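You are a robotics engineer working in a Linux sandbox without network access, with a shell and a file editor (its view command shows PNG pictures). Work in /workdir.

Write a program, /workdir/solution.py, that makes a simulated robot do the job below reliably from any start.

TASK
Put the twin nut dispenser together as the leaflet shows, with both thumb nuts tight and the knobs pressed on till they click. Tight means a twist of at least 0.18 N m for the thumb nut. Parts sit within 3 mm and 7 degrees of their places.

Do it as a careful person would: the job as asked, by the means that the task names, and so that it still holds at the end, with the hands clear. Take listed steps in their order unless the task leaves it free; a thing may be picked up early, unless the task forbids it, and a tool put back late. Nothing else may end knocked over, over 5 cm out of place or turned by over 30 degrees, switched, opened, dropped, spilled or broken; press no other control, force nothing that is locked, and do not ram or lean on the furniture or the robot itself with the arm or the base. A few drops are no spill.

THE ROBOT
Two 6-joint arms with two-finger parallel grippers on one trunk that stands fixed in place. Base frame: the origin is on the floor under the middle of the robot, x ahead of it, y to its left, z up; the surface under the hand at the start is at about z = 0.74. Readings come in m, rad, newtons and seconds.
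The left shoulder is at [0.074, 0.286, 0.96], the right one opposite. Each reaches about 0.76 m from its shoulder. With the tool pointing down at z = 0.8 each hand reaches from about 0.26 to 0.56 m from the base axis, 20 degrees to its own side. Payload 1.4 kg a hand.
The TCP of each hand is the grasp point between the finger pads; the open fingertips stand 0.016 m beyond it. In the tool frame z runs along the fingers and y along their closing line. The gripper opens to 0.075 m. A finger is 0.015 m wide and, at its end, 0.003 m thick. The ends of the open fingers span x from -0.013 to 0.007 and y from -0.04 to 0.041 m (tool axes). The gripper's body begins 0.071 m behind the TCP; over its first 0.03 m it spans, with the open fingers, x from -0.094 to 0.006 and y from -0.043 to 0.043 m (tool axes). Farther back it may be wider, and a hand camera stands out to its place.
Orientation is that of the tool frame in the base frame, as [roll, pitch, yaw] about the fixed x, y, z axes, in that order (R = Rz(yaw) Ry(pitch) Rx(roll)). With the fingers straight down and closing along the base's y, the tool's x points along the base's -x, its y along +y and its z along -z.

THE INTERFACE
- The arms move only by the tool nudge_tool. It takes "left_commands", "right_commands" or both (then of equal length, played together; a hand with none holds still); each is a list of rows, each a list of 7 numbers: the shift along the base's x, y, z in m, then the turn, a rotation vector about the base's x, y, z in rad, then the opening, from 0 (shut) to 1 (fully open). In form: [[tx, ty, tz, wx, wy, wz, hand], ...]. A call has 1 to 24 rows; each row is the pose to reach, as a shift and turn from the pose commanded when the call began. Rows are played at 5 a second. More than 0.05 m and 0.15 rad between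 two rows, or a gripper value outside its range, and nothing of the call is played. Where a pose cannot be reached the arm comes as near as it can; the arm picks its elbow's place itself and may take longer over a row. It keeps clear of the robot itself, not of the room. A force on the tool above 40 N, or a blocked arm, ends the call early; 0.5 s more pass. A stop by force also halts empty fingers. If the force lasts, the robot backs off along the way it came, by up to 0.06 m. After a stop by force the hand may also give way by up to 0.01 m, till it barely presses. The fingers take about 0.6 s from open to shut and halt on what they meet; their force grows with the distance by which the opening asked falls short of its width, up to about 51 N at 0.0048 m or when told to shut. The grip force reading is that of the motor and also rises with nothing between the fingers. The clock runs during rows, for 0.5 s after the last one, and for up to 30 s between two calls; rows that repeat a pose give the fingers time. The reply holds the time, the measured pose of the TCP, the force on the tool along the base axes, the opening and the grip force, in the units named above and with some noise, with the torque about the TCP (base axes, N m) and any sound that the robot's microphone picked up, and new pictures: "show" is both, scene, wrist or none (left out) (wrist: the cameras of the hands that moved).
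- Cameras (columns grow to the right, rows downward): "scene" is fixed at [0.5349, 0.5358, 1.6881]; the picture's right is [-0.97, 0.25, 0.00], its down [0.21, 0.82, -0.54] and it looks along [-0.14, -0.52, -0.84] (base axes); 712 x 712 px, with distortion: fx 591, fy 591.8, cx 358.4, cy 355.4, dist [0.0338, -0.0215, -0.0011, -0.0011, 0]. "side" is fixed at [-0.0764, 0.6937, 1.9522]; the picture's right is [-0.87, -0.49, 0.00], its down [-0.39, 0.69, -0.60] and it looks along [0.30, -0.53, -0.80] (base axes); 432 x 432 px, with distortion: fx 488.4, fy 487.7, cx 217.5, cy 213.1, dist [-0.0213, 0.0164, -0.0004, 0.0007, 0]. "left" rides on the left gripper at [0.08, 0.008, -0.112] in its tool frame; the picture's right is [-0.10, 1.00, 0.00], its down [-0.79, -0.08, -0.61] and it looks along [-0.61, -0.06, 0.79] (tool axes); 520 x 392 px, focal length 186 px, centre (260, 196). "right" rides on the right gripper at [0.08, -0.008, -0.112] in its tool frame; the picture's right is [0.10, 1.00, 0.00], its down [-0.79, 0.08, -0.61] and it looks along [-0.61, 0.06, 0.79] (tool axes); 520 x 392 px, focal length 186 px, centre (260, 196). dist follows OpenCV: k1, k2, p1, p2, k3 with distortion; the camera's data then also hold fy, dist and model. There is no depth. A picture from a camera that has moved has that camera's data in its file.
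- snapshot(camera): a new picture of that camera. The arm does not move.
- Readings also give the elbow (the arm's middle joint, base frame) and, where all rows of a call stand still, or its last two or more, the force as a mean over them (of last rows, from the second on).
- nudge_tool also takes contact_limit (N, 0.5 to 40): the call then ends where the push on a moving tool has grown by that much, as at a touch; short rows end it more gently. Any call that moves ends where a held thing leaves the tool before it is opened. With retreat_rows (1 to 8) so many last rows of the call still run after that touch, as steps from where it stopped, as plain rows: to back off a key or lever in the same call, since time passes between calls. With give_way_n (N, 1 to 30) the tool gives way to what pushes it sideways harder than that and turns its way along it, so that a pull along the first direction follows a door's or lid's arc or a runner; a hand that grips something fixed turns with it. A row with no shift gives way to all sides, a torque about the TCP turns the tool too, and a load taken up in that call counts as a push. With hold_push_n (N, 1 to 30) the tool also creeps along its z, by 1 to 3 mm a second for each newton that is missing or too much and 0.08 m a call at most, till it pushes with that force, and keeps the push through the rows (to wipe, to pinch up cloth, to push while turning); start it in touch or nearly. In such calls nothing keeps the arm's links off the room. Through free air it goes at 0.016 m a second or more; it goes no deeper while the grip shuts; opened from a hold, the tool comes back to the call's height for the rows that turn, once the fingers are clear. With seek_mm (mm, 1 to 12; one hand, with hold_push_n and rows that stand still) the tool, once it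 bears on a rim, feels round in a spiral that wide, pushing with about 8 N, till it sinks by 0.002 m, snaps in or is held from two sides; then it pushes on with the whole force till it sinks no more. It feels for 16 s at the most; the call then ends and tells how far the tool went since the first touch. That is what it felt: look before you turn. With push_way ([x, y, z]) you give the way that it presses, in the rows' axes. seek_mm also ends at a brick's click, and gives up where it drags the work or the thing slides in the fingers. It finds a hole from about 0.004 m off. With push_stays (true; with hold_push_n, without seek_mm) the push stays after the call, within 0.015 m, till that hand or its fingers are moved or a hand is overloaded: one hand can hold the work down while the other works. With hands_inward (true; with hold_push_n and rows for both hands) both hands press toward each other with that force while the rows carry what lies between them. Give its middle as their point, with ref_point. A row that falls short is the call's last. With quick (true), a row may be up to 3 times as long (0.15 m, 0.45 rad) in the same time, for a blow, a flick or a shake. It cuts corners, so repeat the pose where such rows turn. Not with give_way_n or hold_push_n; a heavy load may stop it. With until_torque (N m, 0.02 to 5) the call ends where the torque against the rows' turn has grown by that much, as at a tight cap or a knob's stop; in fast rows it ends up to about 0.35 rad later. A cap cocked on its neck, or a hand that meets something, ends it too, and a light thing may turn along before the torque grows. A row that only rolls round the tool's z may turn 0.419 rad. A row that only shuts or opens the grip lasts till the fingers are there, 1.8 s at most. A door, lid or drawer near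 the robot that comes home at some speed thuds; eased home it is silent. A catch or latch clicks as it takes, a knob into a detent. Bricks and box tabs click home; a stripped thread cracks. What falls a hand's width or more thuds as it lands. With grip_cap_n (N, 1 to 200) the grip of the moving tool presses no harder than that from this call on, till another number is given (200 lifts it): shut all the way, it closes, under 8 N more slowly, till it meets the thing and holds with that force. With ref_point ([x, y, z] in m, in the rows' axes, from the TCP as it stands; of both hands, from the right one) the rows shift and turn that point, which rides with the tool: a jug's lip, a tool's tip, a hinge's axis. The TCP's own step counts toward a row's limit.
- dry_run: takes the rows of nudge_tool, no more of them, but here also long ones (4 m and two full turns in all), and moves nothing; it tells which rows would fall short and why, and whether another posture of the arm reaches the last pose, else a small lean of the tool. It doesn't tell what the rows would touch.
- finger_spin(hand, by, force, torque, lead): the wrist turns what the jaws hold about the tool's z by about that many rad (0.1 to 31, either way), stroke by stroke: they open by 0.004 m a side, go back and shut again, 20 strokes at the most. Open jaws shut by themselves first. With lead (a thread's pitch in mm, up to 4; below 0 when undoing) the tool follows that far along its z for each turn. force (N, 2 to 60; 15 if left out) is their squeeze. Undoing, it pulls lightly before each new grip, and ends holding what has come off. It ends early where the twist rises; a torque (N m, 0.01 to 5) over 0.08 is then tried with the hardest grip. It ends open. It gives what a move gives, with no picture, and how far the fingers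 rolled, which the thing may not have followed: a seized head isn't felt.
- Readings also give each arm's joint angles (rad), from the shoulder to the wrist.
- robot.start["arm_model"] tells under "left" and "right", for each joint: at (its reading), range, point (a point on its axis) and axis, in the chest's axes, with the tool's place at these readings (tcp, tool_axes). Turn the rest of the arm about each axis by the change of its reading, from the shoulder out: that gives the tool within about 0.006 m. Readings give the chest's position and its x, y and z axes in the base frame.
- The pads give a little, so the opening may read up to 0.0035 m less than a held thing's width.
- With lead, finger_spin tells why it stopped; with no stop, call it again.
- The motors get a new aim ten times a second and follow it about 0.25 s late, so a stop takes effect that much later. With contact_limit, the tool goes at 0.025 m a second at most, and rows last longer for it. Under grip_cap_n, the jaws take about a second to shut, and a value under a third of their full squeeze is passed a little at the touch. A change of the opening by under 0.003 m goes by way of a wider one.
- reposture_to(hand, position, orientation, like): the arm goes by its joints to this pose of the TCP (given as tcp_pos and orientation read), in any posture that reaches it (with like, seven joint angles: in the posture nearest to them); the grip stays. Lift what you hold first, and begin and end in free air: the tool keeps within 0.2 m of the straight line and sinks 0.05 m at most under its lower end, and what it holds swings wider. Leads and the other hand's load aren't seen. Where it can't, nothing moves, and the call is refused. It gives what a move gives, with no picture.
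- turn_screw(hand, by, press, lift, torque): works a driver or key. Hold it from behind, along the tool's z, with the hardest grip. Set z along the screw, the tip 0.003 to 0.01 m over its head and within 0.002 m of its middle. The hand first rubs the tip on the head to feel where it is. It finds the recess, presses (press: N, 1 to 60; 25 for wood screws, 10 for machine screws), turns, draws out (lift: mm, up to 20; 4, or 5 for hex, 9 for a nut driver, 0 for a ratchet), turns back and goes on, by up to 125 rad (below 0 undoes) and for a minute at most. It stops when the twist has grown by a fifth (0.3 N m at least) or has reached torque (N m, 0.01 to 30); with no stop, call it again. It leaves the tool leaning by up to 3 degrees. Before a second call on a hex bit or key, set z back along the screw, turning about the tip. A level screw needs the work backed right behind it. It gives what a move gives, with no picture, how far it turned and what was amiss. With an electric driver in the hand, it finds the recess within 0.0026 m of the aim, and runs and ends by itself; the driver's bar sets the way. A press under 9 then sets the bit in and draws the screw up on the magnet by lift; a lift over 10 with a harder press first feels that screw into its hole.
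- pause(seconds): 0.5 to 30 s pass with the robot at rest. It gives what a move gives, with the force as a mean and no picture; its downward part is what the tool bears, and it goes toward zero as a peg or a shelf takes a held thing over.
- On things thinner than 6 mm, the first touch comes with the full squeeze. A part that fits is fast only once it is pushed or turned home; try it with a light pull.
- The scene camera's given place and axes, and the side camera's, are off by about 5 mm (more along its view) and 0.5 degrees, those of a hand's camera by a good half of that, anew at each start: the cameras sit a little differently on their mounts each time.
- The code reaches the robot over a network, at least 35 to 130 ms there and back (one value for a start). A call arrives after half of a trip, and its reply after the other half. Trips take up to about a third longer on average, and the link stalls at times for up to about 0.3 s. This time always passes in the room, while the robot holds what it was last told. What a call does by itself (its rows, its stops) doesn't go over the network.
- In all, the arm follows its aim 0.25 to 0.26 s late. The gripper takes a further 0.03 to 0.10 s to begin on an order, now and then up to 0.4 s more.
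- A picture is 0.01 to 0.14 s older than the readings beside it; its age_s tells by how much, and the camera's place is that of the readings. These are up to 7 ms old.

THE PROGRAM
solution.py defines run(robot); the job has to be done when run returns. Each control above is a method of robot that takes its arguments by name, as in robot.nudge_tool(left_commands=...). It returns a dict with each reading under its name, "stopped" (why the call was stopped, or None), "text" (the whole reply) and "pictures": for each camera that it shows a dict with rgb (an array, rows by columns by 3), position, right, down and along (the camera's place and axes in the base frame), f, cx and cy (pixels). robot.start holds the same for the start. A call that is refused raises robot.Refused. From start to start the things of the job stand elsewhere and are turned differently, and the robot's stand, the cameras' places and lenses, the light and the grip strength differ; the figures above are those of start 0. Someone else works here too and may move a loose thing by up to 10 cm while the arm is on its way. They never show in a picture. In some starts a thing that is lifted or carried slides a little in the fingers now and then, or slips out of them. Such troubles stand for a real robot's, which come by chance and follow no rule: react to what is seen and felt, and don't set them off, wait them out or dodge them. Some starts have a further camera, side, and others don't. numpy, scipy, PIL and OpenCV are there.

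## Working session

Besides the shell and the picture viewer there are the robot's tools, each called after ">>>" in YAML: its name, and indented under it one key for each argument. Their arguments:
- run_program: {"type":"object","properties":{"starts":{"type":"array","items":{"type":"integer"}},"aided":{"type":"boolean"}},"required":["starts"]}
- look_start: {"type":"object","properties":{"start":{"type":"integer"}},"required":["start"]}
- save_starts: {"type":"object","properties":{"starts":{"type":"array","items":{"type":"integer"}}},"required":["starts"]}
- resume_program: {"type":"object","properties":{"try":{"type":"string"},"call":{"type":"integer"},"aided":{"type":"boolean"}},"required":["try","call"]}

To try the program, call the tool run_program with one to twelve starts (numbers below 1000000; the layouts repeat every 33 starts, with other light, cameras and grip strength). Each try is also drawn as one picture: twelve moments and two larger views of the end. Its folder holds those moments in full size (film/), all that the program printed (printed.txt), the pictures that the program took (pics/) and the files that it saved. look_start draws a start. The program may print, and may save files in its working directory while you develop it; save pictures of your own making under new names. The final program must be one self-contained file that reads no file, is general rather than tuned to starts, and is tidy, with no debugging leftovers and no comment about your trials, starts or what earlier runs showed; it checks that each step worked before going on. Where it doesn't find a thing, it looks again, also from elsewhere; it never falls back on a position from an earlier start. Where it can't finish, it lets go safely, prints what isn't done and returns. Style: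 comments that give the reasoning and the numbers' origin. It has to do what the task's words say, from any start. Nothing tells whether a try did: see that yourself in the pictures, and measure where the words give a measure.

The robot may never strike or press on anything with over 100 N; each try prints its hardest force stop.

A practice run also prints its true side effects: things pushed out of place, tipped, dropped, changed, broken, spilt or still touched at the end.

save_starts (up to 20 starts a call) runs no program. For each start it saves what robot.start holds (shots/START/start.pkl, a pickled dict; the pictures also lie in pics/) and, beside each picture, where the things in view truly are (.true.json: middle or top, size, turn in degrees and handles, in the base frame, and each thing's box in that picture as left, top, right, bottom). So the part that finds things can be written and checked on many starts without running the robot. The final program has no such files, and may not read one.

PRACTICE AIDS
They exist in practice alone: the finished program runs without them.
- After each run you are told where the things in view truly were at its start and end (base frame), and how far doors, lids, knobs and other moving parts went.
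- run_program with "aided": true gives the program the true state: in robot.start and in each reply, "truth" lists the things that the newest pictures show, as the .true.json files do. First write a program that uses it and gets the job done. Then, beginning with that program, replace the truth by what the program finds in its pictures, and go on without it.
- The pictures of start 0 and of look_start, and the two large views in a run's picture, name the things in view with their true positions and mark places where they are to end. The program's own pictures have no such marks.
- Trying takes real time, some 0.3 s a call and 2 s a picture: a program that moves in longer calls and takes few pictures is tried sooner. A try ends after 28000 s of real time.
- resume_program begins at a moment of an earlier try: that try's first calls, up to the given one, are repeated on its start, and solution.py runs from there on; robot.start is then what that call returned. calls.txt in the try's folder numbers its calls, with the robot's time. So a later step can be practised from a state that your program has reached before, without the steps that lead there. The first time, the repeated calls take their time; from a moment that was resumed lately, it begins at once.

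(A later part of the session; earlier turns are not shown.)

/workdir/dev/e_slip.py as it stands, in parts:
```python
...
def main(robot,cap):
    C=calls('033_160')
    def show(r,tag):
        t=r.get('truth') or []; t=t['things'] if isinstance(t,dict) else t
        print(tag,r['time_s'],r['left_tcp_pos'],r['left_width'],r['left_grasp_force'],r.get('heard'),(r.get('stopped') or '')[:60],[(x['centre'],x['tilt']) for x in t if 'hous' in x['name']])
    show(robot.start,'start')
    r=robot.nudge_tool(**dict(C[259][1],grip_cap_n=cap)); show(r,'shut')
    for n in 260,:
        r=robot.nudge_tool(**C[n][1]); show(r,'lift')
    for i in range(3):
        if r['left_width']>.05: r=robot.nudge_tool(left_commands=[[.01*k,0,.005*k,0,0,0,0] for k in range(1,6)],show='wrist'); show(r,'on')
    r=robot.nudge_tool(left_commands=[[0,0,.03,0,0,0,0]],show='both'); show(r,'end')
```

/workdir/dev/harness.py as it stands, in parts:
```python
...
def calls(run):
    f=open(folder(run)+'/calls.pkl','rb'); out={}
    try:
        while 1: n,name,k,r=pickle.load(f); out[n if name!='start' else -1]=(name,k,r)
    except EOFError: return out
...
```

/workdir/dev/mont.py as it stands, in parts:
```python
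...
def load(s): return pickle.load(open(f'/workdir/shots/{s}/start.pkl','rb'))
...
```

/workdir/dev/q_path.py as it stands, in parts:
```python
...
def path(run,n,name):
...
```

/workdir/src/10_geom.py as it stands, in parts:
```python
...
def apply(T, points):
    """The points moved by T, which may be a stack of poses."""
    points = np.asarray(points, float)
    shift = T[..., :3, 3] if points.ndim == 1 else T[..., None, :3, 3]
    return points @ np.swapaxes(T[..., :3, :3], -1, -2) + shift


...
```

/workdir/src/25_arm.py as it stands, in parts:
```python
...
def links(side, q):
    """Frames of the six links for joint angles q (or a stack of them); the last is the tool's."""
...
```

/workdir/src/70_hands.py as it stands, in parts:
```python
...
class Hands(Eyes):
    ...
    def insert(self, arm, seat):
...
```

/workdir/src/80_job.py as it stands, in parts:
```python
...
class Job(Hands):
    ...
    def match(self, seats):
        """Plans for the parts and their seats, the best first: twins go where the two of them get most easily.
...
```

```bash
cd /workdir && python3 - <<'E'
import sys; sys.path.insert(0,'/workdir/dev')
from harness import *
Q=np.load('/tmp/Q2.npy'); ok=Q[:,16]==0
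m=ok&(Q[:,6]<-.7)&(Q[:,8]<-1.7)
last=None
for r in Q[m]:
    key=(r[0],r[2],round(r[6],1),round(r[8]*2,1))
    if key!=last:
        c=r[3:9]+r[9:15]; F=links(int(r[2]),r[3:9]); print(r[:3].astype(int),'q',r[3:9].round(2),'res',r[9:15].round(2),'wrist',F[3][:3,3].round(2),'cam',apply(F[5],(.09,0,-.12)).round(2),'F %.0f'%r[17])
    last=key
E
```

```text
[143 413   1] q [ 1.09  0.96  1.9  -1.17  2.27 -1.71] res [ 0.   -0.01 -0.    0.04  0.01 -0.02] wrist [0.23 0.02 0.89] cam [ 0.36 -0.02  0.91] F 1
[143 434  -1] q [ 0.73  0.55  2.58 -1.25  1.51 -1.89] res [ 0.02  0.14 -0.02 -0.16  0.06 -0.  ] wrist [0.22 0.15 0.94] cam [0.41 0.15 0.94] F 3
[143 436  -1] q [ 0.69  0.56  2.54 -1.16  1.46 -1.94] res [ 0.02  0.1  -0.01 -0.12  0.06 -0.03] wrist [0.24 0.15 0.94] cam [0.42 0.15 0.94] F 3
[143 437  -1] q [ 0.7   0.55  2.53 -1.12  1.47 -1.96] res [ 0.02  0.1  -0.01 -0.17  0.06 -0.03] wrist [0.24 0.15 0.94] cam [0.42 0.15 0.94] F 1
[143 439  -1] q [ 0.69  0.55  2.53 -1.09  1.44 -1.98] res [ 0.01  0.1  -0.01 -0.18  0.03 -0.02] wrist [0.24 0.15 0.94] cam [0.43 0.15 0.94] F 3
[143 442  -1] q [ 0.72  0.53  2.52 -1.05  1.55 -2.01] res [ 0.02  0.1  -0.01 -0.18  0.06 -0.03] wrist [0.24 0.14 0.95] cam [0.42 0.14 0.95] F 3
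[143 443  -1] q [ 0.72  0.53  2.51 -1.05  1.53 -2.02] res [ 0.01  0.1  -0.01 -0.16  0.03 -0.03] wrist [0.24 0.14 0.95] cam [0.42 0.14 0.95] F 2
[143 446  -1] q [ 0.73  0.53  2.51 -1.05  1.56 -2.03] res [ 0.01  0.1  -0.01 -0.17  0.04 -0.03] wrist [0.24 0.14 0.95] cam [0.42 0.14 0.96] F 2
[143 449  -1] q [ 0.74  0.45  2.49 -0.92  1.61 -2.04] res [ 0.01  0.09  0.   -0.14  0.03 -0.03] wrist [0.24 0.14 0.97] cam [0.42 0.14 0.98] F 3
[143 451  -1] q [ 0.74  0.45  2.47 -0.84  1.58 -2.05] res [ 0.01  0.1   0.01 -0.16  0.03 -0.03] wrist [0.24 0.13 0.97] cam [0.42 0.13 0.97] F 2
[143 460  -1] q [ 0.66  0.56  2.47 -1.08  1.45 -1.96] res [ 0.01  0.14  0.01 -0.19  0.05 -0.  ] wrist [0.26 0.15 0.95] cam [0.44 0.15 0.94] F 2
[143 461  -1] q [ 0.65  0.61  2.48 -1.2   1.41 -1.93] res [ 0.01  0.14  0.   -0.18  0.05  0.  ] wrist [0.26 0.15 0.94] cam [0.44 0.16 0.94] F 2
[143 462  -1] q [ 0.66  0.61  2.48 -1.2   1.42 -1.92] res [ 0.02  0.14  0.   -0.17  0.07 -0.01] wrist [0.25 0.15 0.93] cam [0.44 0.15 0.94] F 3
[143 464  -1] q [ 0.62  0.6   2.48 -1.17  1.34 -1.93] res [-0.    0.08  0.   -0.14  0.06 -0.02] wrist [0.26 0.16 0.94] cam [0.45 0.16 0.94] F 4
[143 465  -1] q [ 0.68  0.64  2.48 -1.23  1.5  -1.91] res [ 0.02  0.14 -0.   -0.17  0.09 -0.  ] wrist [0.25 0.15 0.93] cam [0.43 0.16 0.93] F 2
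[143 466  -1] q [ 0.63  0.66  2.49 -1.28  1.39 -1.96] res [ 0.    0.14 -0.01 -0.16  0.06 -0.02] wrist [0.25 0.16 0.92] cam [0.44 0.16 0.93] F 3
[143 467  -1] q [ 0.66  0.58  2.46 -1.13  1.44 -1.89] res [ 0.02  0.08 -0.02 -0.13  0.08  0.  ] wrist [0.26 0.15 0.94] cam [0.44 0.16 0.94] F 3
[143 468  -1] q [ 0.64  0.62  2.48 -1.17  1.44 -1.91] res [ 0.01  0.14  0.   -0.18  0.06 -0.03] wrist [0.26 0.15 0.93] cam [0.44 0.16 0.93] F 2
[143 471  -1] q [ 0.69  0.58  2.54 -1.25  1.47 -1.93] res [ 0.02  0.12 -0.01 -0.15  0.07 -0.03] wrist [0.24 0.15 0.94] cam [0.42 0.16 0.94] F 1
[143 474  -1] q [ 0.69  0.58  2.54 -1.22  1.47 -1.98] res [ 0.01  0.12 -0.01 -0.17  0.05 -0.01] wrist [0.24 0.15 0.94] cam [0.42 0.15 0.95] F 1
[143 475  -1] q [ 0.69  0.58  2.54 -1.22  1.46 -1.97] res [ 0.01  0.12 -0.01 -0.17  0.04 -0.  ] wrist [0.24 0.15 0.94] cam [0.42 0.15 0.94] F 2
[143 479  -1] q [ 0.68  0.57  2.54 -1.22  1.45 -1.98] res [ 0.01  0.12 -0.01 -0.17  0.05 -0.03] wrist [0.24 0.16 0.94] cam [0.42 0.15 0.95] F 2
[143 481  -1] q [ 0.68  0.57  2.54 -1.22  1.45 -1.97] res [ 0.01  0.12 -0.01 -0.16  0.03  0.  ] wrist [0.24 0.16 0.94] cam [0.42 0.15 0.95] F 1
[143 482  -1] q [ 0.68  0.58  2.54 -1.22  1.45 -1.98] res [ 0.01  0.12 -0.01 -0.16  0.05 -0.03] wrist [0.24 0.16 0.94] cam [0.42 0.15 0.95] F 1
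[143 483  -1] q [ 0.68  0.57  2.54 -1.22  1.43 -1.97] res [ 0.01  0.12 -0.01 -0.16  0.04  0.  ] wrist [0.24 0.16 0.94] cam [0.43 0.16 0.94] F 1
[143 484  -1] q [ 0.67  0.58  2.54 -1.22  1.43 -1.98] res [ 0.02  0.12 -0.01 -0.16  0.05 -0.02] wrist [0.24 0.16 0.94] cam [0.43 0.16 0.95] F 2
[143 485  -1] q [ 0.7   0.58  2.54 -1.22  1.49 -1.97] res [ 0.03  0.12 -0.01 -0.16  0.07 -0.  ] wrist [0.24 0.15 0.94] cam [0.42 0.15 0.95] F 1
[143 486  -1] q [ 0.69  0.58  2.54 -1.22  1.49 -1.98] res [ 0.01  0.12 -0.01 -0.16  0.05 -0.03] wrist [0.24 0.15 0.94] cam [0.42 0.15 0.95] F 1
[143 489  -1] q [ 0.69  0.58  2.54 -1.22  1.47 -1.97] res [ 0.01  0.12 -0.01 -0.16  0.04  0.  ] wrist [0.24 0.15 0.94] cam [0.42 0.15 0.95] F 1
[143 491  -1] q [ 0.69  0.57  2.54 -1.22  1.46 -1.98] res [ 0.01  0.12 -0.01 -0.16  0.03 -0.01] wrist [0.24 0.15 0.94] cam [0.42 0.15 0.95] F 1
[143 493  -1] q [ 0.68  0.57  2.54 -1.22  1.45 -1.97] res [ 0.02  0.12 -0.01 -0.16  0.04 -0.  ] wrist [0.24 0.15 0.94] cam [0.42 0.15 0.94] F 1
[143 495  -1] q [ 0.68  0.56  2.51 -1.16  1.47 -1.98] res [ 0.02  0.13 -0.02 -0.17  0.05 -0.02] wrist [0.24 0.15 0.94] cam [0.43 0.15 0.95] F 5
[143 496  -1] q [ 0.66  0.59  2.5  -1.19  1.42 -1.97] res [-0.    0.14 -0.04 -0.15  0.05  0.  ] wrist [0.25 0.15 0.94] cam [0.44 0.15 0.94] F 11
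[143 497  -1] q [ 0.66  0.59  2.5  -1.19  1.42 -1.98] res [ 0.02  0.11 -0.03 -0.16  0.06 -0.02] wrist [0.25 0.15 0.94] cam [0.44 0.15 0.94] F 7
[143 499  -1] q [ 0.66  0.58  2.51 -1.18  1.42 -1.97] res [-0.01  0.12  0.   -0.14  0.11  0.  ] wrist [0.25 0.15 0.94] cam [0.43 0.15 0.94] F 5
[143 501  -1] q [ 0.72  0.51  2.53 -1.08  1.53 -2.  ] res [ 0.03  0.11 -0.01 -0.15  0.07 -0.03] wrist [0.24 0.15 0.95] cam [0.42 0.14 0.96] F 3
[143 502  -1] q [ 0.72  0.52  2.53 -1.08  1.53 -2.04] res [ 0.02  0.12  0.   -0.15  0.05 -0.03] wrist [0.24 0.15 0.95] cam [0.42 0.14 0.96] F 2
[143 505  -1] q [ 0.71  0.51  2.53 -1.07  1.51 -2.01] res [ 0.01  0.12 -0.   -0.17  0.05  0.  ] wrist [0.24 0.15 0.95] cam [0.42 0.14 0.96] F 1
[143 507  -1] q [ 0.71  0.51  2.53 -1.07  1.51 -2.04] res [ 0.01  0.12 -0.   -0.16  0.05 -0.03] wrist [0.24 0.15 0.95] cam [0.42 0.14 0.96] F 1
[143 518  -1] q [ 0.71  0.51  2.48 -0.98  1.54 -2.04] res [ 0.01  0.12 -0.01 -0.14  0.07 -0.02] wrist [0.25 0.14 0.96] cam [0.43 0.14 0.96] F 6
[143 524  -1] q [ 0.64  0.52  2.43 -0.89  1.47 -2.05] res [ 0.    0.08  0.   -0.15  0.02 -0.02] wrist [0.26 0.15 0.96] cam [0.45 0.15 0.95] F 3
[143 525  -1] q [ 0.7   0.56  2.45 -1.01  1.6  -2.03] res [ 0.02  0.14  0.01 -0.18  0.06 -0.01] wrist [0.25 0.14 0.95] cam [0.43 0.15 0.95] F 2
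[143 527  -1] q [ 0.68  0.52  2.42 -0.88  1.56 -2.  ] res [ 0.02  0.08 -0.   -0.13  0.06 -0.  ] wrist [0.26 0.14 0.96] cam [0.44 0.15 0.95] F 4
[143 528  -1] q [ 0.66  0.54  2.44 -0.93  1.53 -2.05] res [ 0.    0.13  0.02 -0.19  0.04 -0.02] wrist [0.26 0.14 0.95] cam [0.44 0.15 0.95] F 3
[143 529  -1] q [ 0.72  0.5   2.55 -0.96  1.59 -2.02] res [ 0.03  0.1   0.02 -0.18  0.06 -0.  ] wrist [0.23 0.15 0.95] cam [0.41 0.15 0.95] F 3
[143 530  -1] q [ 0.76  0.52  2.52 -1.07  1.62 -2.  ] res [ 0.02  0.14 -0.01 -0.18  0.06 -0.01] wrist [0.23 0.14 0.95] cam [0.41 0.14 0.96] F 4
[143 537  -1] q [ 0.75  0.52  2.52 -1.09  1.6  -1.96] res [ 0.01  0.12 -0.   -0.17  0.05 -0.01] wrist [0.23 0.14 0.95] cam [0.41 0.14 0.95] F 0
[143 541  -1] q [ 0.75  0.52  2.52 -1.08  1.6  -1.98] res [ 0.01  0.12 -0.   -0.16  0.05 -0.03] wrist [0.23 0.14 0.95] cam [0.41 0.14 0.96] F 1
[143 543  -1] q [ 0.75  0.52  2.52 -1.09  1.59 -1.97] res [ 0.02  0.12 -0.   -0.16  0.05  0.  ] wrist [0.23 0.14 0.95] cam [0.41 0.14 0.96] F 1
[143 549  -1] q [ 0.75  0.52  2.51 -1.08  1.59 -1.98] res [ 0.01  0.12  0.   -0.17  0.05 -0.03] wrist [0.23 0.14 0.95] cam [0.41 0.14 0.96] F 1
[143 550  -1] q [ 0.74  0.52  2.51 -1.08  1.58 -1.97] res [ 0.02  0.12 -0.   -0.16  0.04  0.  ] wrist [0.23 0.14 0.95] cam [0.41 0.14 0.96] F 1
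[143 554  -1] q [ 0.69  0.58  2.52 -1.17  1.52 -1.97] res [ 0.01  0.15 -0.01 -0.18  0.05 -0.01] wrist [0.24 0.15 0.94] cam [0.42 0.16 0.94] F 4
[143 555  -1] q [ 0.7   0.57  2.52 -1.18  1.51 -1.98] res [ 0.02  0.12 -0.03 -0.16  0.04 -0.02] wrist [0.24 0.15 0.94] cam [0.42 0.15 0.95] F 3
[143 556  -1] q [ 0.72  0.55  2.44 -1.    1.59 -2.03] res [ 0.02  0.09 -0.01 -0.13  0.06 -0.03] wrist [0.25 0.13 0.95] cam [0.43 0.14 0.96] F 3
[143 557  -1] q [ 0.71  0.55  2.44 -1.    1.6  -2.02] res [ 0.01  0.09  0.01 -0.17  0.06 -0.01] wrist [0.25 0.13 0.95] cam [0.43 0.14 0.96] F 2
[143 559  -1] q [ 0.67  0.53  2.44 -0.92  1.56 -2.04] res [ 0.01  0.09  0.01 -0.15  0.03 -0.03] wrist [0.26 0.14 0.96] cam [0.44 0.15 0.95] F 3
[143 560  -1] q [ 0.74  0.58  2.44 -1.02  1.7  -2.  ] res [ 0.02  0.13 -0.02 -0.18  0.05 -0.01] wrist [0.25 0.13 0.94] cam [0.42 0.14 0.95] F 4
[143 561  -1] q [ 0.69  0.58  2.46 -1.05  1.59 -2.04] res [ 0.01  0.1   0.   -0.19  0.04 -0.03] wrist [0.25 0.14 0.94] cam [0.43 0.15 0.95] F 2
[143 562  -1] q [ 0.72  0.53  2.42 -0.89  1.64 -1.97] res [ 0.02  0.08 -0.01 -0.14  0.05 -0.01] wrist [0.26 0.13 0.96] cam [0.43 0.14 0.95] F 3
[143 563  -1] q [ 0.7   0.56  2.44 -0.96  1.63 -2.01] res [ 0.01  0.13  0.01 -0.18  0.04 -0.03] wrist [0.25 0.14 0.95] cam [0.43 0.15 0.95] F 2
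[143 565  -1] q [ 0.77  0.53  2.51 -1.08  1.65 -1.99] res [ 0.02  0.1  -0.01 -0.17  0.04 -0.03] wrist [0.23 0.13 0.95] cam [0.41 0.14 0.96] F 2
[143 569  -1] q [ 0.77  0.53  2.51 -1.08  1.66 -1.96] res [ 0.01  0.11  0.   -0.17  0.05 -0.  ] wrist [0.23 0.13 0.95] cam [0.41 0.14 0.96] F 0
[143 572  -1] q [ 0.76  0.53  2.51 -1.08  1.65 -1.99] res [ 0.01  0.12 -0.   -0.16  0.05 -0.03] wrist [0.23 0.14 0.95] cam [0.41 0.14 0.96] F 1
[143 578  -1] q [ 0.76  0.53  2.51 -1.09  1.65 -1.97] res [ 0.03  0.12  0.   -0.16  0.07 -0.02] wrist [0.23 0.14 0.95] cam [0.41 0.14 0.96] F 1
[143 579  -1] q [ 0.75  0.53  2.51 -1.09  1.64 -1.98] res [ 0.02  0.12  0.   -0.16  0.04 -0.01] wrist [0.23 0.14 0.95] cam [0.41 0.14 0.96] F 2
[143 583  -1] q [ 0.77  0.53  2.51 -1.08  1.66 -1.97] res [ 0.02  0.12  0.   -0.17  0.07 -0.02] wrist [0.23 0.13 0.95] cam [0.41 0.14 0.96] F 2
[143 585  -1] q [ 0.77  0.53  2.51 -1.09  1.66 -1.98] res [ 0.02  0.12  0.   -0.16  0.04 -0.02] wrist [0.23 0.13 0.95] cam [0.41 0.14 0.96] F 1
[143 591  -1] q [ 0.73  0.55  2.44 -1.01  1.59 -2.  ] res [ 0.01  0.12 -0.   -0.13  0.07 -0.02] wrist [0.25 0.13 0.95] cam [0.43 0.13 0.96] F 2
[143 594  -1] q [ 0.68  0.53  2.44 -0.95  1.52 -2.01] res [ 0.    0.09  0.02 -0.14  0.06 -0.02] wrist [0.26 0.14 0.96] cam [0.44 0.15 0.95] F 3
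[143 595  -1] q [ 0.74  0.58  2.44 -1.03  1.69 -1.96] res [ 0.02  0.13 -0.01 -0.18  0.06 -0.01] wrist [0.25 0.13 0.94] cam [0.42 0.15 0.95] F 4
[143 596  -1] q [ 0.69  0.58  2.46 -1.06  1.59 -2.02] res [ 0.01  0.1   0.01 -0.19  0.04 -0.03] wrist [0.25 0.14 0.94] cam [0.43 0.15 0.95] F 2
[143 597  -1] q [ 0.72  0.53  2.42 -0.9   1.63 -1.94] res [ 0.03  0.08 -0.01 -0.13  0.06 -0.  ] wrist [0.26 0.13 0.96] cam [0.43 0.15 0.95] F 3
[143 598  -1] q [ 0.71  0.56  2.44 -0.97  1.63 -1.98] res [ 0.02  0.13  0.02 -0.18  0.04 -0.03] wrist [0.25 0.13 0.95] cam [0.43 0.15 0.95] F 2
[143 599  -1] q [ 0.77  0.52  2.53 -0.99  1.68 -1.95] res [ 0.03  0.1   0.01 -0.18  0.07 -0.  ] wrist [0.23 0.14 0.95] cam [0.4  0.15 0.95] F 3
[143 600  -1] q [ 0.79  0.51  2.51 -1.03  1.67 -2.01] res [ 0.02  0.1  -0.01 -0.18  0.04 -0.03] wrist [0.23 0.13 0.95] cam [0.4  0.13 0.96] F 3
[143 618  -1] q [ 0.74  0.52  2.51 -1.05  1.56 -2.  ] res [ 0.02  0.12  0.   -0.16  0.05 -0.01] wrist [0.24 0.14 0.95] cam [0.42 0.14 0.96] F 1
[143 622  -1] q [ 0.74  0.52  2.51 -1.05  1.57 -2.  ] res [ 0.02  0.12  0.   -0.17  0.06 -0.01] wrist [0.24 0.14 0.95] cam [0.42 0.14 0.96] F 1
[143 626  -1] q [ 0.73  0.52  2.43 -0.92  1.6  -2.05] res [ 0.02  0.13 -0.   -0.14  0.07 -0.03] wrist [0.25 0.13 0.96] cam [0.43 0.13 0.96] F 3
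[143 630  -1] q [ 0.74  0.56  2.43 -0.95  1.71 -2.05] res [ 0.02  0.13  0.01 -0.19  0.05 -0.03] wrist [0.25 0.13 0.95] cam [0.42 0.14 0.96] F 1
[143 632  -1] q [ 0.72  0.52  2.4  -0.83  1.65 -2.01] res [ 0.03  0.07  0.   -0.14  0.06 -0.  ] wrist [0.26 0.13 0.96] cam [0.43 0.14 0.96] F 3
[143 633  -1] q [ 0.72  0.54  2.42 -0.9   1.65 -2.04] res [ 0.01  0.13  0.02 -0.18  0.02 -0.03] wrist [0.25 0.13 0.96] cam [0.43 0.14 0.96] F 1
[143 634  -1] q [ 0.79  0.51  2.5  -0.91  1.72 -2.  ] res [ 0.02  0.09  0.03 -0.19  0.05 -0.01] wrist [0.23 0.13 0.96] cam [0.4  0.14 0.95] F 3
[143 644   1] q [ 0.85  0.64  2.47 -1.28  1.69 -1.86] res [-0.    0.   -0.01  0.05  0.01 -0.02] wrist [ 0.22 -0.12  0.93] cam [ 0.39 -0.12  0.94] F 2
[143 645   1] q [ 0.89  0.68  2.35 -1.13  1.87 -1.93] res [ 0.01  0.   -0.02  0.06  0.04 -0.03] wrist [ 0.23 -0.09  0.93] cam [ 0.39 -0.1   0.95] F 3
[143 646   1] q [ 0.89  0.68  2.36 -1.13  1.88 -1.92] res [ 0.01 -0.02 -0.01  0.03  0.01 -0.  ] wrist [ 0.23 -0.09  0.93] cam [ 0.39 -0.1   0.94] F 2
[143 647   1] q [ 0.89  0.68  2.35 -1.13  1.87 -1.93] res [ 0.01 -0.02 -0.01  0.02  0.01 -0.03] wrist [ 0.23 -0.09  0.93] cam [ 0.39 -0.1   0.94] F 2
[143 652   1] q [ 0.89  0.68  2.35 -1.14  1.88 -1.98] res [ 0.   -0.02 -0.01  0.04  0.02 -0.02] wrist [ 0.23 -0.09  0.93] cam [ 0.39 -0.1   0.95] F 1
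[143 654   1] q [ 0.89  0.68  2.35 -1.14  1.88 -1.97] res [ 0.01 -0.02 -0.01  0.04  0.04 -0.  ] wrist [ 0.23 -0.09  0.93] cam [ 0.39 -0.1   0.95] F 1
[143 656   1] q [ 0.85  0.67  2.3  -1.03  1.84 -1.98] res [ 0.01 -0.04 -0.03  0.05  0.05 -0.02] wrist [ 0.25 -0.09  0.94] cam [ 0.41 -0.1   0.96] F 3
[143 660   1] q [ 0.86  0.71  2.28 -1.06  1.92 -1.97] res [ 0.01  0.01 -0.03  0.02  0.05 -0.  ] wrist [ 0.25 -0.08  0.93] cam [ 0.41 -0.1   0.95] F 3
[143 661   1] q [ 0.85  0.65  2.28 -0.94  1.88 -1.93] res [-0.   -0.04 -0.03  0.06  0.02 -0.  ] wrist [ 0.25 -0.08  0.94] cam [ 0.41 -0.1   0.95] F 2
[143 662   1] q [ 0.83  0.7   2.31 -1.09  1.84 -2.02] res [-0.01  0.01 -0.    0.01  0.01 -0.03] wrist [ 0.25 -0.09  0.93] cam [ 0.41 -0.1   0.95] F 6
[143 663   1] q [ 0.84  0.68  2.29 -1.02  1.86 -1.98] res [ 0.   -0.04 -0.03  0.07  0.05  0.  ] wrist [ 0.25 -0.09  0.93] cam [ 0.41 -0.1   0.95] F 6
[143 664   1] q [ 0.91  0.66  2.37 -1.07  1.93 -1.95] res [ 0.02 -0.05 -0.    0.03  0.04 -0.  ] wrist [ 0.23 -0.09  0.93] cam [ 0.38 -0.1   0.95] F 4
[143 665   1] q [ 0.9   0.63  2.34 -1.02  1.9  -1.95] res [ 0.01 -0.04 -0.03  0.06  0.01 -0.  ] wrist [ 0.23 -0.08  0.94] cam [ 0.39 -0.09  0.96] F 3
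[143 671   1] q [ 0.86  0.64  2.27 -0.93  1.86 -1.98] res [-0.    0.   -0.02  0.05  0.04 -0.02] wrist [ 0.25 -0.08  0.95] cam [ 0.41 -0.09  0.96] F 3
[143 675   1] q [ 0.87  0.67  2.27 -0.95  1.93 -1.97] res [ 0.01  0.01 -0.03  0.01  0.05 -0.  ] wrist [ 0.25 -0.08  0.94] cam [ 0.41 -0.09  0.96] F 3
[143 676   1] q [ 0.85  0.62  2.25 -0.84  1.9  -1.92] res [-0.   -0.04 -0.03  0.05  0.01 -0.  ] wrist [ 0.26 -0.08  0.95] cam [ 0.42 -0.1   0.96] F 3
[143 677   1] q [ 0.84  0.67  2.29 -0.99  1.85 -2.02] res [-0.01  0.01 -0.    0.    0.01 -0.03] wrist [ 0.25 -0.09  0.94] cam [ 0.41 -0.1   0.96] F 3
[143 678   1] q [ 0.84  0.64  2.27 -0.91  1.88 -1.97] res [ 0.   -0.03 -0.03  0.05  0.05  0.  ] wrist [ 0.25 -0.08  0.95] cam [ 0.42 -0.1   0.96] F 3
[143 679   1] q [ 0.92  0.61  2.35 -0.95  1.94 -1.94] res [ 0.02 -0.04 -0.    0.02  0.04 -0.  ] wrist [ 0.23 -0.08  0.95] cam [ 0.38 -0.09  0.96] F 4
[143 680   1] q [ 0.91  0.61  2.32 -0.93  1.92 -1.95] res [-0.   -0.04 -0.02  0.07  0.   -0.02] wrist [ 0.23 -0.08  0.95] cam [ 0.39 -0.09  0.96] F 3
[143 687   1] q [ 0.86  0.61  2.27 -0.85  1.86 -1.99] res [-0.    0.01 -0.03  0.05  0.05 -0.02] wrist [ 0.25 -0.08  0.96] cam [ 0.42 -0.09  0.97] F 3
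[143 690   1] q [ 0.83  0.59  2.27 -0.78  1.82 -1.99] res [-0.   -0.04 -0.    0.04  0.01 -0.02] wrist [ 0.26 -0.08  0.96] cam [ 0.43 -0.1   0.97] F 4
< truncated lines 105-163 >
...2 -0.06  0.9 ] F 3
[ 12 810   1] q [ 0.66  0.87  1.98 -1.04  1.16 -1.81] res [-0.   -0.01 -0.    0.02  0.01 -0.01] wrist [ 0.34 -0.08  0.91] cam [ 0.53 -0.06  0.9 ] F 1
[ 12 813   1] q [ 0.66  0.87  1.98 -1.03  1.17 -1.83] res [-0.   -0.01  0.   -0.   -0.   -0.01] wrist [ 0.34 -0.08  0.91] cam [ 0.53 -0.06  0.91] F 0
[ 12 817   1] q [ 0.65  0.87  1.91 -0.95  1.16 -1.83] res [-0.02 -0.01 -0.01  0.    0.05  0.  ] wrist [ 0.35 -0.08  0.92] cam [ 0.55 -0.05  0.91] F 8
[ 12 819   1] q [ 0.67  0.85  1.99 -0.99  1.16 -1.82] res [ 0.01 -0.03  0.02 -0.03  0.01  0.01] wrist [ 0.33 -0.08  0.92] cam [ 0.53 -0.06  0.91] F 4
[ 12 820   1] q [ 0.68  0.86  1.99 -1.05  1.23 -1.78] res [ 0.01  0.02 -0.   -0.03  0.02  0.01] wrist [ 0.33 -0.08  0.92] cam [ 0.53 -0.06  0.91] F 3
[ 12 822   1] q [ 0.68  0.86  1.99 -1.05  1.24 -1.77] res [ 0.   -0.01  0.   -0.   -0.    0.01] wrist [ 0.33 -0.08  0.92] cam [ 0.53 -0.06  0.9 ] F 2
[ 12 823   1] q [ 0.68  0.86  1.99 -1.04  1.22 -1.8 ] res [ 0.   -0.01  0.    0.02 -0.01 -0.02] wrist [ 0.33 -0.08  0.91] cam [ 0.53 -0.06  0.91] F 2
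[ 12 826   1] q [ 0.68  0.86  1.94 -0.97  1.24 -1.83] res [-0.   -0.01 -0.02  0.03  0.03 -0.  ] wrist [ 0.34 -0.08  0.92] cam [ 0.53 -0.06  0.91] F 5
[ 12 832   1] q [ 0.65  0.85  1.97 -1.    1.11 -1.81] res [-0.01  0.01 -0.    0.02 -0.01  0.01] wrist [ 0.34 -0.09  0.92] cam [ 0.54 -0.06  0.91] F 4
[ 12 834   1] q [ 0.65  0.85  1.97 -0.98  1.11 -1.83] res [-0.   -0.01  0.    0.01  0.02 -0.02] wrist [ 0.34 -0.09  0.92] cam [ 0.54 -0.06  0.91] F 2
[ 12 836   1] q [ 0.65  0.85  1.91 -0.9   1.15 -1.83] res [ 0.   -0.01 -0.01  0.02  0.02 -0.  ] wrist [ 0.35 -0.08  0.93] cam [ 0.55 -0.06  0.91] F 3
[ 12 845   1] q [ 0.61  0.87  1.83 -0.85  1.11 -1.83] res [-0.03  0.01 -0.03 -0.01  0.07 -0.  ] wrist [ 0.37 -0.08  0.93] cam [ 0.57 -0.06  0.92] F 10
[ 12 846   1] q [ 0.65  0.8   2.01 -0.95  1.14 -1.82] res [ 0.01 -0.04  0.02 -0.03  0.02  0.01] wrist [ 0.34 -0.09  0.93] cam [ 0.53 -0.06  0.92] F 4
[ 12 847   1] q [ 0.64  0.85  1.97 -0.98  1.12 -1.85] res [-0.    0.01 -0.01 -0.03 -0.01 -0.01] wrist [ 0.34 -0.09  0.92] cam [ 0.54 -0.06  0.91] F 4
[ 12 851   1] q [ 0.65  0.85  1.92 -0.89  1.14 -1.87] res [-0.   -0.01 -0.02  0.03  0.03 -0.  ] wrist [ 0.35 -0.08  0.93] cam [ 0.55 -0.05  0.91] F 6
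[ 12 858   1] q [ 0.63  0.86  1.85 -0.84  1.14 -1.87] res [-0.02  0.01 -0.02 -0.    0.03 -0.  ] wrist [ 0.36 -0.08  0.93] cam [ 0.56 -0.06  0.92] F 9
[ 12 861   1] q [ 0.66  0.79  2.01 -0.93  1.17 -1.86] res [ 0.01 -0.04  0.02 -0.03  0.02  0.01] wrist [ 0.33 -0.09  0.94] cam [ 0.53 -0.06  0.92] F 4
[ 12 862   1] q [ 0.63  0.85  1.97 -0.98  1.09 -1.87] res [-0.01  0.01 -0.01 -0.02 -0.01 -0.02] wrist [ 0.34 -0.09  0.92] cam [ 0.54 -0.06  0.91] F 3
[ 12 864   1] q [ 0.63  0.85  1.97 -0.97  1.1  -1.9 ] res [ 0.   -0.01  0.01  0.02  0.02 -0.01] wrist [ 0.34 -0.09  0.92] cam [ 0.54 -0.06  0.91] F 1
[ 12 866   1] q [ 0.64  0.85  1.92 -0.89  1.13 -1.88] res [-0.   -0.01 -0.01  0.02  0.02 -0.01] wrist [ 0.35 -0.08  0.93] cam [ 0.55 -0.06  0.92] F 1
[ 12 871   1] q [ 0.62  0.85  1.86 -0.84  1.11 -1.88] res [-0.02  0.01 -0.02 -0.    0.03  0.  ] wrist [ 0.37 -0.08  0.94] cam [ 0.56 -0.06  0.92] F 7
[ 12 876   1] q [ 0.65  0.79  2.   -0.91  1.14 -1.86] res [ 0.01 -0.04  0.02 -0.03  0.02  0.  ] wrist [ 0.34 -0.09  0.94] cam [ 0.53 -0.06  0.92] F 4
[ 12 877   1] q [ 0.66  0.85  1.98 -1.    1.18 -1.84] res [ 0.01  0.01  0.   -0.04  0.02  0.01] wrist [ 0.34 -0.08  0.92] cam [ 0.53 -0.06  0.91] F 4
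[ 12 879   1] q [ 0.66  0.85  1.98 -0.98  1.17 -1.88] res [ 0.   -0.01  0.01  0.01  0.   -0.01] wrist [ 0.34 -0.08  0.92] cam [ 0.53 -0.06  0.91] F 1
[ 12 883   1] q [ 0.66  0.85  1.92 -0.89  1.19 -1.93] res [ 0.   -0.01 -0.01  0.02  0.03 -0.  ] wrist [ 0.35 -0.08  0.93] cam [ 0.54 -0.05  0.92] F 6
[ 12 888   1] q [ 0.67  0.81  1.99 -0.92  1.19 -1.92] res [ 0.01 -0.04  0.03 -0.04  0.02  0.01] wrist [ 0.33 -0.08  0.93] cam [ 0.53 -0.05  0.92] F 4
[ 12 897   1] q [ 0.82  0.92  2.   -1.2   1.65 -1.74] res [-0.01  0.02 -0.   -0.03 -0.   -0.02] wrist [ 0.29 -0.05  0.89] cam [ 0.47 -0.06  0.9 ] F 4
[ 12 901   1] q [ 0.79  0.94  1.91 -1.13  1.63 -1.73] res [-0.   -0.01 -0.02  0.05  0.02 -0.  ] wrist [ 0.31 -0.04  0.9 ] cam [ 0.49 -0.06  0.9 ] F 8
[ 12 903   1] q [ 0.81  0.92  1.97 -1.16  1.65 -1.72] res [ 0.01 -0.04  0.02 -0.02  0.02  0.01] wrist [ 0.3  -0.05  0.9 ] cam [ 0.48 -0.06  0.9 ] F 4
[ 12 904   1] q [ 0.8   0.93  1.95 -1.17  1.61 -1.73] res [-0.    0.02 -0.   -0.04 -0.02 -0.01] wrist [ 0.31 -0.05  0.9 ] cam [ 0.48 -0.06  0.9 ] F 4
[ 17 426   1] q [ 1.03  0.64  2.27 -1.25  1.67 -1.77] res [ 0.    0.01 -0.01 -0.02  0.01 -0.01] wrist [ 0.21 -0.05  0.95] cam [ 0.38 -0.03  0.96] F 2
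[ 17 428   1] q [ 1.01  0.75  2.24 -1.23  1.63 -1.78] res [-0.01  0.02 -0.02  0.02 -0.02 -0.01] wrist [ 0.22 -0.05  0.92] cam [ 0.39 -0.02  0.93] F 4
[ 17 441   1] q [ 0.98  0.73  2.29 -1.26  1.56 -1.78] res [ 0.01 -0.03  0.01 -0.02  0.01  0.01] wrist [ 0.22 -0.06  0.92] cam [ 0.4  -0.03  0.92] F 5
[ 17 442   1] q [ 1.01  0.76  2.23 -1.22  1.66 -1.81] res [ 0.    0.02 -0.01  0.01  0.01 -0.01] wrist [ 0.22 -0.05  0.92] cam [ 0.39 -0.02  0.93] F 3
[ 17 454   1] q [ 0.95  0.69  2.39 -1.3   1.58 -1.81] res [ 0.   -0.03  0.01 -0.02  0.01  0.  ] wrist [ 0.21 -0.09  0.92] cam [ 0.39 -0.06  0.93] F 3
[ 17 471   1] q [ 0.95  0.6   2.53 -1.26  1.77 -1.9 ] res [-0.01  0.02 -0.01 -0.02 -0.01 -0.01] wrist [ 0.19 -0.11  0.93] cam [ 0.36 -0.11  0.95] F 3
[ 17 472   1] q [ 0.9   0.59  2.51 -1.21  1.72 -1.92] res [-0.01 -0.02 -0.02  0.02 -0.01 -0.01] wrist [ 0.21 -0.11  0.94] cam [ 0.38 -0.11  0.95] F 2
[ 17 473   1] q [ 0.89  0.59  2.51 -1.21  1.69 -1.93] res [-0.01 -0.   -0.   -0.01 -0.02 -0.01] wrist [ 0.21 -0.11  0.94] cam [ 0.38 -0.11  0.95] F 2
[ 17 487   1] q [ 0.88  0.57  2.56 -1.27  1.65 -1.92] res [ 0.   -0.03  0.01 -0.02  0.01  0.01] wrist [ 0.2  -0.13  0.94] cam [ 0.38 -0.12  0.95] F 4
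[ 17 488   1] q [ 0.89  0.59  2.52 -1.22  1.68 -1.93] res [ 0.01  0.02 -0.02  0.01  0.02 -0.01] wrist [ 0.21 -0.12  0.94] cam [ 0.38 -0.11  0.95] F 3
[ 17 490   1] q [ 0.89  0.59  2.52 -1.22  1.68 -1.91] res [-0.   -0.   -0.   -0.   -0.01  0.01] wrist [ 0.21 -0.12  0.94] cam [ 0.38 -0.11  0.95] F 1
[ 17 501   1] q [ 0.87  0.58  2.57 -1.31  1.59 -1.89] res [ 0.01 -0.02  0.01 -0.02  0.01  0.01] wrist [ 0.2  -0.13  0.94] cam [ 0.38 -0.12  0.94] F 4
[ 17 502   1] q [ 0.89  0.58  2.53 -1.24  1.65 -1.94] res [ 0.   -0.   -0.01  0.02  0.01 -0.01] wrist [ 0.21 -0.12  0.94] cam [ 0.38 -0.11  0.95] F 1
[ 17 503   1] q [ 0.87  0.58  2.53 -1.24  1.62 -1.91] res [-0.01 -0.   -0.    0.   -0.02  0.01] wrist [ 0.21 -0.12  0.94] cam [ 0.39 -0.11  0.95] F 1
[ 17 506   1] q [ 0.78  0.58  2.53 -1.25  1.43 -1.89] res [-0.01 -0.   -0.   -0.02 -0.01  0.  ] wrist [ 0.23 -0.14  0.94] cam [ 0.41 -0.12  0.94] F 1
[ 17 507   1] q [ 0.77  0.59  2.52 -1.25  1.42 -1.89] res [-0.01  0.02 -0.02  0.01  0.    0.  ] wrist [ 0.23 -0.14  0.94] cam [ 0.42 -0.12  0.94] F 2
[ 17 517   1] q [ 0.81  0.56  2.59 -1.32  1.43 -1.87] res [ 0.   -0.02  0.01 -0.02  0.01  0.01] wrist [ 0.21 -0.14  0.94] cam [ 0.4  -0.12  0.94] F 4
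[ 17 518   1] q [ 0.87  0.58  2.54 -1.23  1.6  -1.94] res [ 0.01  0.02 -0.01  0.01  0.02 -0.01] wrist [ 0.21 -0.12  0.94] cam [ 0.39 -0.11  0.95] F 3
[ 17 524   1] q [ 0.83  0.59  2.47 -1.17  1.61 -1.98] res [-0.01  0.01 -0.02  0.01  0.01 -0.01] wrist [ 0.23 -0.12  0.94] cam [ 0.4  -0.11  0.95] F 5
[ 17 527   1] q [ 0.84  0.45  2.65 -1.21  1.62 -1.97] res [ 0.   -0.02  0.01 -0.01  0.01  0.01] wrist [ 0.2  -0.15  0.96] cam [ 0.37 -0.14  0.97] F 3
[ 19 465   1] q [ 1.06  1.15  1.54 -1.12  1.9  -1.73] res [-0.01  0.03 -0.01  0.   -0.02 -0.01] wrist [0.27 0.07 0.87] cam [0.43 0.06 0.89] F 5
[ 19 466   1] q [ 1.02  1.14  1.52 -1.03  1.86 -1.73] res [-0.01 -0.03 -0.02  0.02 -0.02  0.  ] wrist [0.28 0.06 0.88] cam [0.44 0.06 0.9 ] F 2
[ 19 481   1] q [ 1.    1.11  1.59 -1.1   1.73 -1.72] res [ 0.   -0.04  0.02 -0.02  0.01  0.01] wrist [0.28 0.05 0.88] cam [0.45 0.06 0.9 ] F 5
[ 19 764   1] q [ 0.95  1.05  1.6  -0.95  1.48 -1.72] res [ 0.01 -0.04 -0.    0.02  0.01 -0.01] wrist [0.3  0.04 0.9 ] cam [0.49 0.07 0.91] F 3
[ 19 765   1] q [ 0.94  1.05  1.6  -0.94  1.45 -1.75] res [-0.01 -0.   -0.   -0.01 -0.02 -0.01] wrist [0.31 0.04 0.9 ] cam [0.49 0.07 0.91] F 1
[ 19 766   1] q [ 0.93  1.05  1.6  -0.95  1.43 -1.72] res [-0.01 -0.   -0.   -0.03 -0.02  0.01] wrist [0.31 0.03 0.9 ] cam [0.49 0.07 0.91] F 1
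[ 19 767   1] q [ 0.94  1.05  1.6  -0.95  1.44 -1.74] res [-0.   -0.   -0.   -0.01  0.01 -0.02] wrist [0.31 0.04 0.9 ] cam [0.49 0.07 0.91] F 1
[ 19 771   1] q [ 0.91  1.06  1.58 -0.95  1.42 -1.75] res [-0.02  0.02 -0.01  0.01  0.01 -0.  ] wrist [0.32 0.03 0.9 ] cam [0.5  0.07 0.91] F 5
[ 19 778   1] q [ 0.94  1.02  1.66 -1.    1.44 -1.74] res [ 0.   -0.04  0.02 -0.02  0.01  0.01] wrist [0.3  0.03 0.9 ] cam [0.48 0.07 0.91] F 5
[  19 1007    1] q [ 1.06  1.24  1.16 -0.71  1.65 -1.76] res [ 0.   -0.04  0.02 -0.03  0.01  0.01] wrist [0.29 0.12 0.9 ] cam [0.46 0.15 0.92] F 7
[  19 1091    1] q [ 1.09  1.29  1.11 -0.75  1.68 -1.71] res [-0.    0.03 -0.03  0.02 -0.01 -0.01] wrist [0.28 0.13 0.89] cam [0.45 0.16 0.9 ] F 6
[  19 1092    1] q [ 1.05  1.3   1.07 -0.7   1.57 -1.73] res [-0.01  0.03 -0.02  0.02 -0.01 -0.01] wrist [0.3  0.12 0.9 ] cam [0.48 0.16 0.91] F 8
[  19 1120    1] q [ 1.03  1.26  1.16 -0.75  1.48 -1.71] res [ 0.01 -0.04  0.02 -0.02  0.01  0.01] wrist [0.31 0.11 0.9 ] cam [0.48 0.16 0.9 ] F 6
[  19 1121    1] q [ 1.05  1.31  1.06 -0.71  1.56 -1.75] res [ 0.01  0.02 -0.01  0.02  0.01 -0.02] wrist [0.3  0.13 0.89] cam [0.48 0.17 0.91] F 8
[  19 1123    1] q [ 1.03  1.32  1.05 -0.71  1.44 -1.71] res [-0.01 -0.01  0.   -0.   -0.01  0.02] wrist [0.31 0.12 0.89] cam [0.49 0.17 0.9 ] F 3
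[  19 1125    1] q [ 1.02  1.31  1.05 -0.7   1.41 -1.74] res [-0.01 -0.   -0.    0.01 -0.02 -0.01] wrist [0.32 0.12 0.89] cam [0.5  0.17 0.9 ] F 2
[  19 1156    1] q [ 1.05  1.33  1.03 -0.72  1.53 -1.72] res [ 0.   -0.   -0.   -0.01  0.01  0.02] wrist [0.31 0.13 0.89] cam [0.48 0.17 0.9 ] F 1
[  19 1165    1] q [ 1.    1.2   1.32 -0.89  1.48 -1.72] res [-0.01 -0.04  0.02 -0.03 -0.01  0.  ] wrist [0.31 0.08 0.89] cam [0.49 0.13 0.9 ] F 6
[  3 256  -1] q [ 1.13  0.9   1.94 -1.    2.39 -1.81] res [-0.    0.02 -0.01 -0.01  0.01 -0.01] wrist [ 0.21 -0.02  0.91] cam [0.33 0.01 0.94] F 2
[  3 261  -1] q [ 1.08  0.9   1.95 -1.03  2.3  -1.75] res [-0.   -0.01 -0.    0.    0.01  0.01] wrist [ 0.23 -0.01  0.91] cam [0.35 0.03 0.92] F 1
[  3 264  -1] q [ 1.04  0.9   1.94 -1.04  2.24 -1.78] res [-0.01  0.01 -0.01 -0.   -0.01 -0.01] wrist [ 0.24 -0.01  0.91] cam [0.37 0.03 0.93] F 3
[  3 269  -1] q [ 1.08  0.85  2.1  -1.13  2.29 -1.76] res [ 0.01 -0.03  0.01 -0.02  0.02  0.02] wrist [0.21 0.01 0.91] cam [0.34 0.05 0.93] F 4
[  3 277   1] q [ 0.81  0.32  2.36 -1.16  1.82 -1.77] res [ 0.   -0.02  0.01 -0.03  0.01 -0.03] wrist [ 0.24 -0.11  1.02] cam [ 0.4  -0.14  1.05] F 3
[  3 278   1] q [ 0.89  0.73  2.47 -1.34  1.85 -1.97] res [-0.    0.01  0.01 -0.02  0.01 -0.01] wrist [ 0.21 -0.11  0.91] cam [ 0.37 -0.12  0.93] F 2
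[  3 280   1] q [ 0.86  0.71  2.41 -1.24  1.81 -1.98] res [-0.    0.   -0.01  0.02  0.01 -0.  ] wrist [ 0.23 -0.11  0.92] cam [ 0.39 -0.12  0.94] F 2
[  3 282   1] q [ 0.86  0.71  2.41 -1.23  1.82 -1.97] res [-0.    0.   -0.   -0.01  0.01  0.01] wrist [ 0.23 -0.11  0.92] cam [ 0.39 -0.12  0.94] F 1
[  3 291   1] q [ 0.83  0.69  2.48 -1.31  1.72 -1.95] res [ 0.   -0.03  0.01 -0.02  0.01  0.01] wrist [ 0.22 -0.12  0.92] cam [ 0.39 -0.13  0.93] F 4
[  3 313   1] q [ 0.76  0.7   2.59 -1.46  1.61 -1.93] res [ 0.   -0.02  0.   -0.02  0.   -0.  ] wrist [ 0.22 -0.15  0.91] cam [ 0.39 -0.16  0.93] F 3
[ 30 518  -1] q [ 1.07  0.57  2.07 -0.94  2.25 -1.78] res [-0.01 -0.01  0.01  0.01 -0.02 -0.04] wrist [0.22 0.01 1.  ] cam [0.35 0.04 1.02] F 2
[ 30 519  -1] q [ 1.07  0.82  2.09 -0.98  2.26 -1.8 ] res [-0.01 -0.02  0.    0.04 -0.03 -0.03] wrist [0.22 0.01 0.91] cam [0.35 0.04 0.93] F 1
[ 30 524  -1] q [ 1.02  0.83  2.06 -0.96  2.2  -1.83] res [-0.01 -0.04 -0.    0.06 -0.02 -0.04] wrist [0.23 0.02 0.92] cam [0.37 0.05 0.94] F 2
[ 30 528  -1] q [ 0.99  0.83  2.06 -0.96  2.15 -1.88] res [-0.02 -0.04 -0.01  0.07 -0.05 -0.03] wrist [0.24 0.02 0.92] cam [0.38 0.05 0.94] F 2
[ 30 530  -1] q [ 0.97  0.83  2.05 -0.95  2.13 -1.9 ] res [-0.03 -0.02 -0.02  0.07 -0.03 -0.03] wrist [0.25 0.02 0.92] cam [0.39 0.05 0.94] F 4
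[ 30 532  -1] q [ 1.02  0.71  2.23 -0.98  2.19 -1.87] res [-0.   -0.06  0.    0.04 -0.02 -0.02] wrist [0.22 0.04 0.93] cam [0.35 0.07 0.95] F 4
[ 30 540   1] q [ 0.9   0.65  2.44 -1.16  1.79 -1.94] res [ 0.01 -0.03 -0.01  0.02  0.01  0.02] wrist [ 0.22 -0.1   0.93] cam [ 0.39 -0.11  0.94] F 3
[ 30 542   1] q [ 0.86  0.67  2.41 -1.12  1.76 -1.98] res [ 0.02 -0.05 -0.01  0.06  0.03  0.02] wrist [ 0.23 -0.1   0.93] cam [ 0.4  -0.1   0.94] F 1
[ 30 559   1] q [ 0.82  0.66  2.41 -1.16  1.67 -2.02] res [-0.   -0.06 -0.01  0.03  0.    0.02] wrist [ 0.24 -0.11  0.93] cam [ 0.41 -0.11  0.95] F 4
[ 30 561   1] q [ 0.8   0.67  2.38 -1.15  1.67 -2.03] res [ 0.01 -0.03 -0.01  0.06  0.02  0.03] wrist [ 0.24 -0.11  0.93] cam [ 0.42 -0.11  0.95] F 3
[ 30 562   1] q [ 0.79  0.67  2.37 -1.14  1.65 -2.03] res [ 0.   -0.03 -0.02  0.04  0.03  0.02] wrist [ 0.25 -0.11  0.93] cam [ 0.42 -0.11  0.95] F 4
[ 30 567   1] q [ 0.85  0.61  2.46 -1.19  1.71 -2.  ] res [ 0.02 -0.07  0.01  0.03  0.04  0.03] wrist [ 0.22 -0.11  0.94] cam [ 0.39 -0.11  0.96] F 4
[ 30 568   1] q [ 0.87  0.68  2.43 -1.24  1.75 -1.96] res [ 0.02 -0.03 -0.01  0.03  0.03  0.04] wrist [ 0.22 -0.11  0.92] cam [ 0.39 -0.11  0.94] F 2
[ 30 572   1] q [ 0.86  0.68  2.43 -1.22  1.75 -1.91] res [ 0.01 -0.05 -0.    0.05  0.04  0.04] wrist [ 0.23 -0.11  0.92] cam [ 0.4  -0.11  0.94] F 1
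[ 30 578   1] q [ 0.85  0.68  2.43 -1.24  1.73 -1.95] res [ 0.01 -0.02 -0.01  0.03  0.01  0.01] wrist [ 0.23 -0.11  0.92] cam [ 0.4  -0.11  0.94] F 3
[ 30 582   1] q [ 0.83  0.68  2.43 -1.23  1.67 -1.92] res [ 0.01 -0.05 -0.    0.05  0.01  0.02] wrist [ 0.23 -0.11  0.92] cam [ 0.4  -0.11  0.93] F 1
[ 30 583   1] q [ 0.83  0.68  2.43 -1.23  1.66 -1.94] res [ 0.01 -0.05 -0.    0.05  0.01  0.01] wrist [ 0.23 -0.11  0.92] cam [ 0.41 -0.11  0.93] F 2
[ 30 593   1] q [ 0.82  0.65  2.48 -1.28  1.61 -1.92] res [ 0.02 -0.07  0.01  0.03  0.03  0.03] wrist [ 0.22 -0.12  0.93] cam [ 0.4  -0.12  0.94] F 4
[ 30 594   1] q [ 0.86  0.69  2.43 -1.26  1.72 -1.96] res [ 0.02 -0.02 -0.01  0.05  0.04  0.01] wrist [ 0.22 -0.11  0.92] cam [ 0.4  -0.11  0.94] F 4
[ 30 597   1] q [ 0.86  0.7   2.43 -1.26  1.73 -1.92] res [ 0.02 -0.04 -0.    0.05  0.02  0.04] wrist [ 0.23 -0.11  0.92] cam [ 0.4  -0.11  0.93] F 1
[ 30 599   1] q [ 0.86  0.7   2.39 -1.22  1.74 -1.92] res [ 0.01 -0.04 -0.02  0.08  0.04  0.03] wrist [ 0.23 -0.1   0.92] cam [ 0.4  -0.11  0.94] F 4
[ 30 607   1] q [ 0.84  0.63  2.55 -1.33  1.74 -1.92] res [ 0.02 -0.07  0.01  0.04  0.04  0.04] wrist [ 0.21 -0.13  0.93] cam [ 0.38 -0.14  0.94] F 3
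```

```bash
cd /workdir && python3 - <<'E'
import sys; sys.path.insert(0,'/workdir/dev')
from harness import *
import re,collections
C=calls('033_143')
for n in 433,434: print(n,[l for l in C[n][2]['text'].split('\n') if not re.match(r'(left_|right_|chest|time_s|stops so)',l)],len(C[n][1]['left_commands']),C[n][2]['time_s']-C[n-1][2]['time_s'])
cnt=collections.Counter()
for d in sorted(glob.glob('/workdir/runs/033_*'))+sorted(glob.glob('/workdir/runs/027_*')):
    run=d.split('/')[-1].replace('start',''); C=calls(run)
    for n,(name,k,r) in C.items():
        for l in r.get('text','').split('\n'):
            if not re.match(r'(left_|right_|chest|time_s|stops so)',l): cnt[re.sub(r'[-\d.]+|left|right','#',l)[:150]]+=1
for l,c in cnt.most_common(25): print(c,l)
Q=np.load('/tmp/Q2.npy')
print(Q[(Q[:,0]==143)&(Q[:,2]==-1)&(Q[:,1]>=424)&(Q[:,1]<=434)][:,[1,9,10,11,12,13,14]])
print(Q[(Q[:,0]==143)&(Q[:,2]==-1)&(Q[:,1]>=634)&(Q[:,1]<=725)][:,[1,9,10,11,12,13,14]])
E
```

```text
433 ["left joints allow a turn about the tool's z of: [0.524, -3.491]"] 24 6.5
434 ["left joints allow a turn about the tool's z of: [0.175, -4.014]"] 14 3.400000000000091
10321 # joints allow a turn about the tool's z of: [#, #]
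626 taken
30 heard: snap
14 stopped in row # (# hand): the held thing # the tool; the commanded pose is now the measured one
3 stopped in row # (# hand): the force on the tool passed its limit at # N (the readings are from after the stop); the commanded pose is now the measure
2 heard: thud, thud
1 heard: thud
1 # hand out of reach, approached as far as the arm can: row # (row #: joint # at its end (# is at the shoulder); short by # m and # rad)
1 # hand out of reach, approached as far as the arm can: row # (row #: the arm would meet the robot's body; short by # m and # rad)
[[428.      0.008   0.07   -0.019  -0.006   0.026  -0.003]
 [429.     -0.005   0.073  -0.025   0.002   0.001  -0.03 ]
 [430.     -0.001   0.057  -0.034  -0.005  -0.002  -0.019]
 [431.      0.      0.057  -0.033   0.01    0.007  -0.018]
 [432.     -0.001   0.026  -0.04    0.031   0.011  -0.019]
 [433.      0.033   0.052   0.046  -0.142   0.061  -0.044]
 [434.      0.021   0.138  -0.022  -0.163   0.063  -0.003]]
[[634.      0.021   0.092   0.031  -0.188   0.054  -0.008]
 [635.      0.018   0.073  -0.028   0.006   0.019  -0.005]
 [636.      0.009   0.086  -0.038  -0.02    0.013   0.   ]
 [637.      0.014   0.073  -0.014  -0.008   0.036  -0.018]
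 [638.      0.017   0.03   -0.019   0.017   0.039  -0.017]
 [639.     -0.003   0.004   0.051  -0.011   0.022  -0.003]
 [723.     -0.005   0.067  -0.047   0.009   0.012  -0.003]
 [724.     -0.01    0.073  -0.035   0.015  -0.011  -0.008]
 [725.     -0.008   0.025  -0.025   0.016  -0.002  -0.031]]
```

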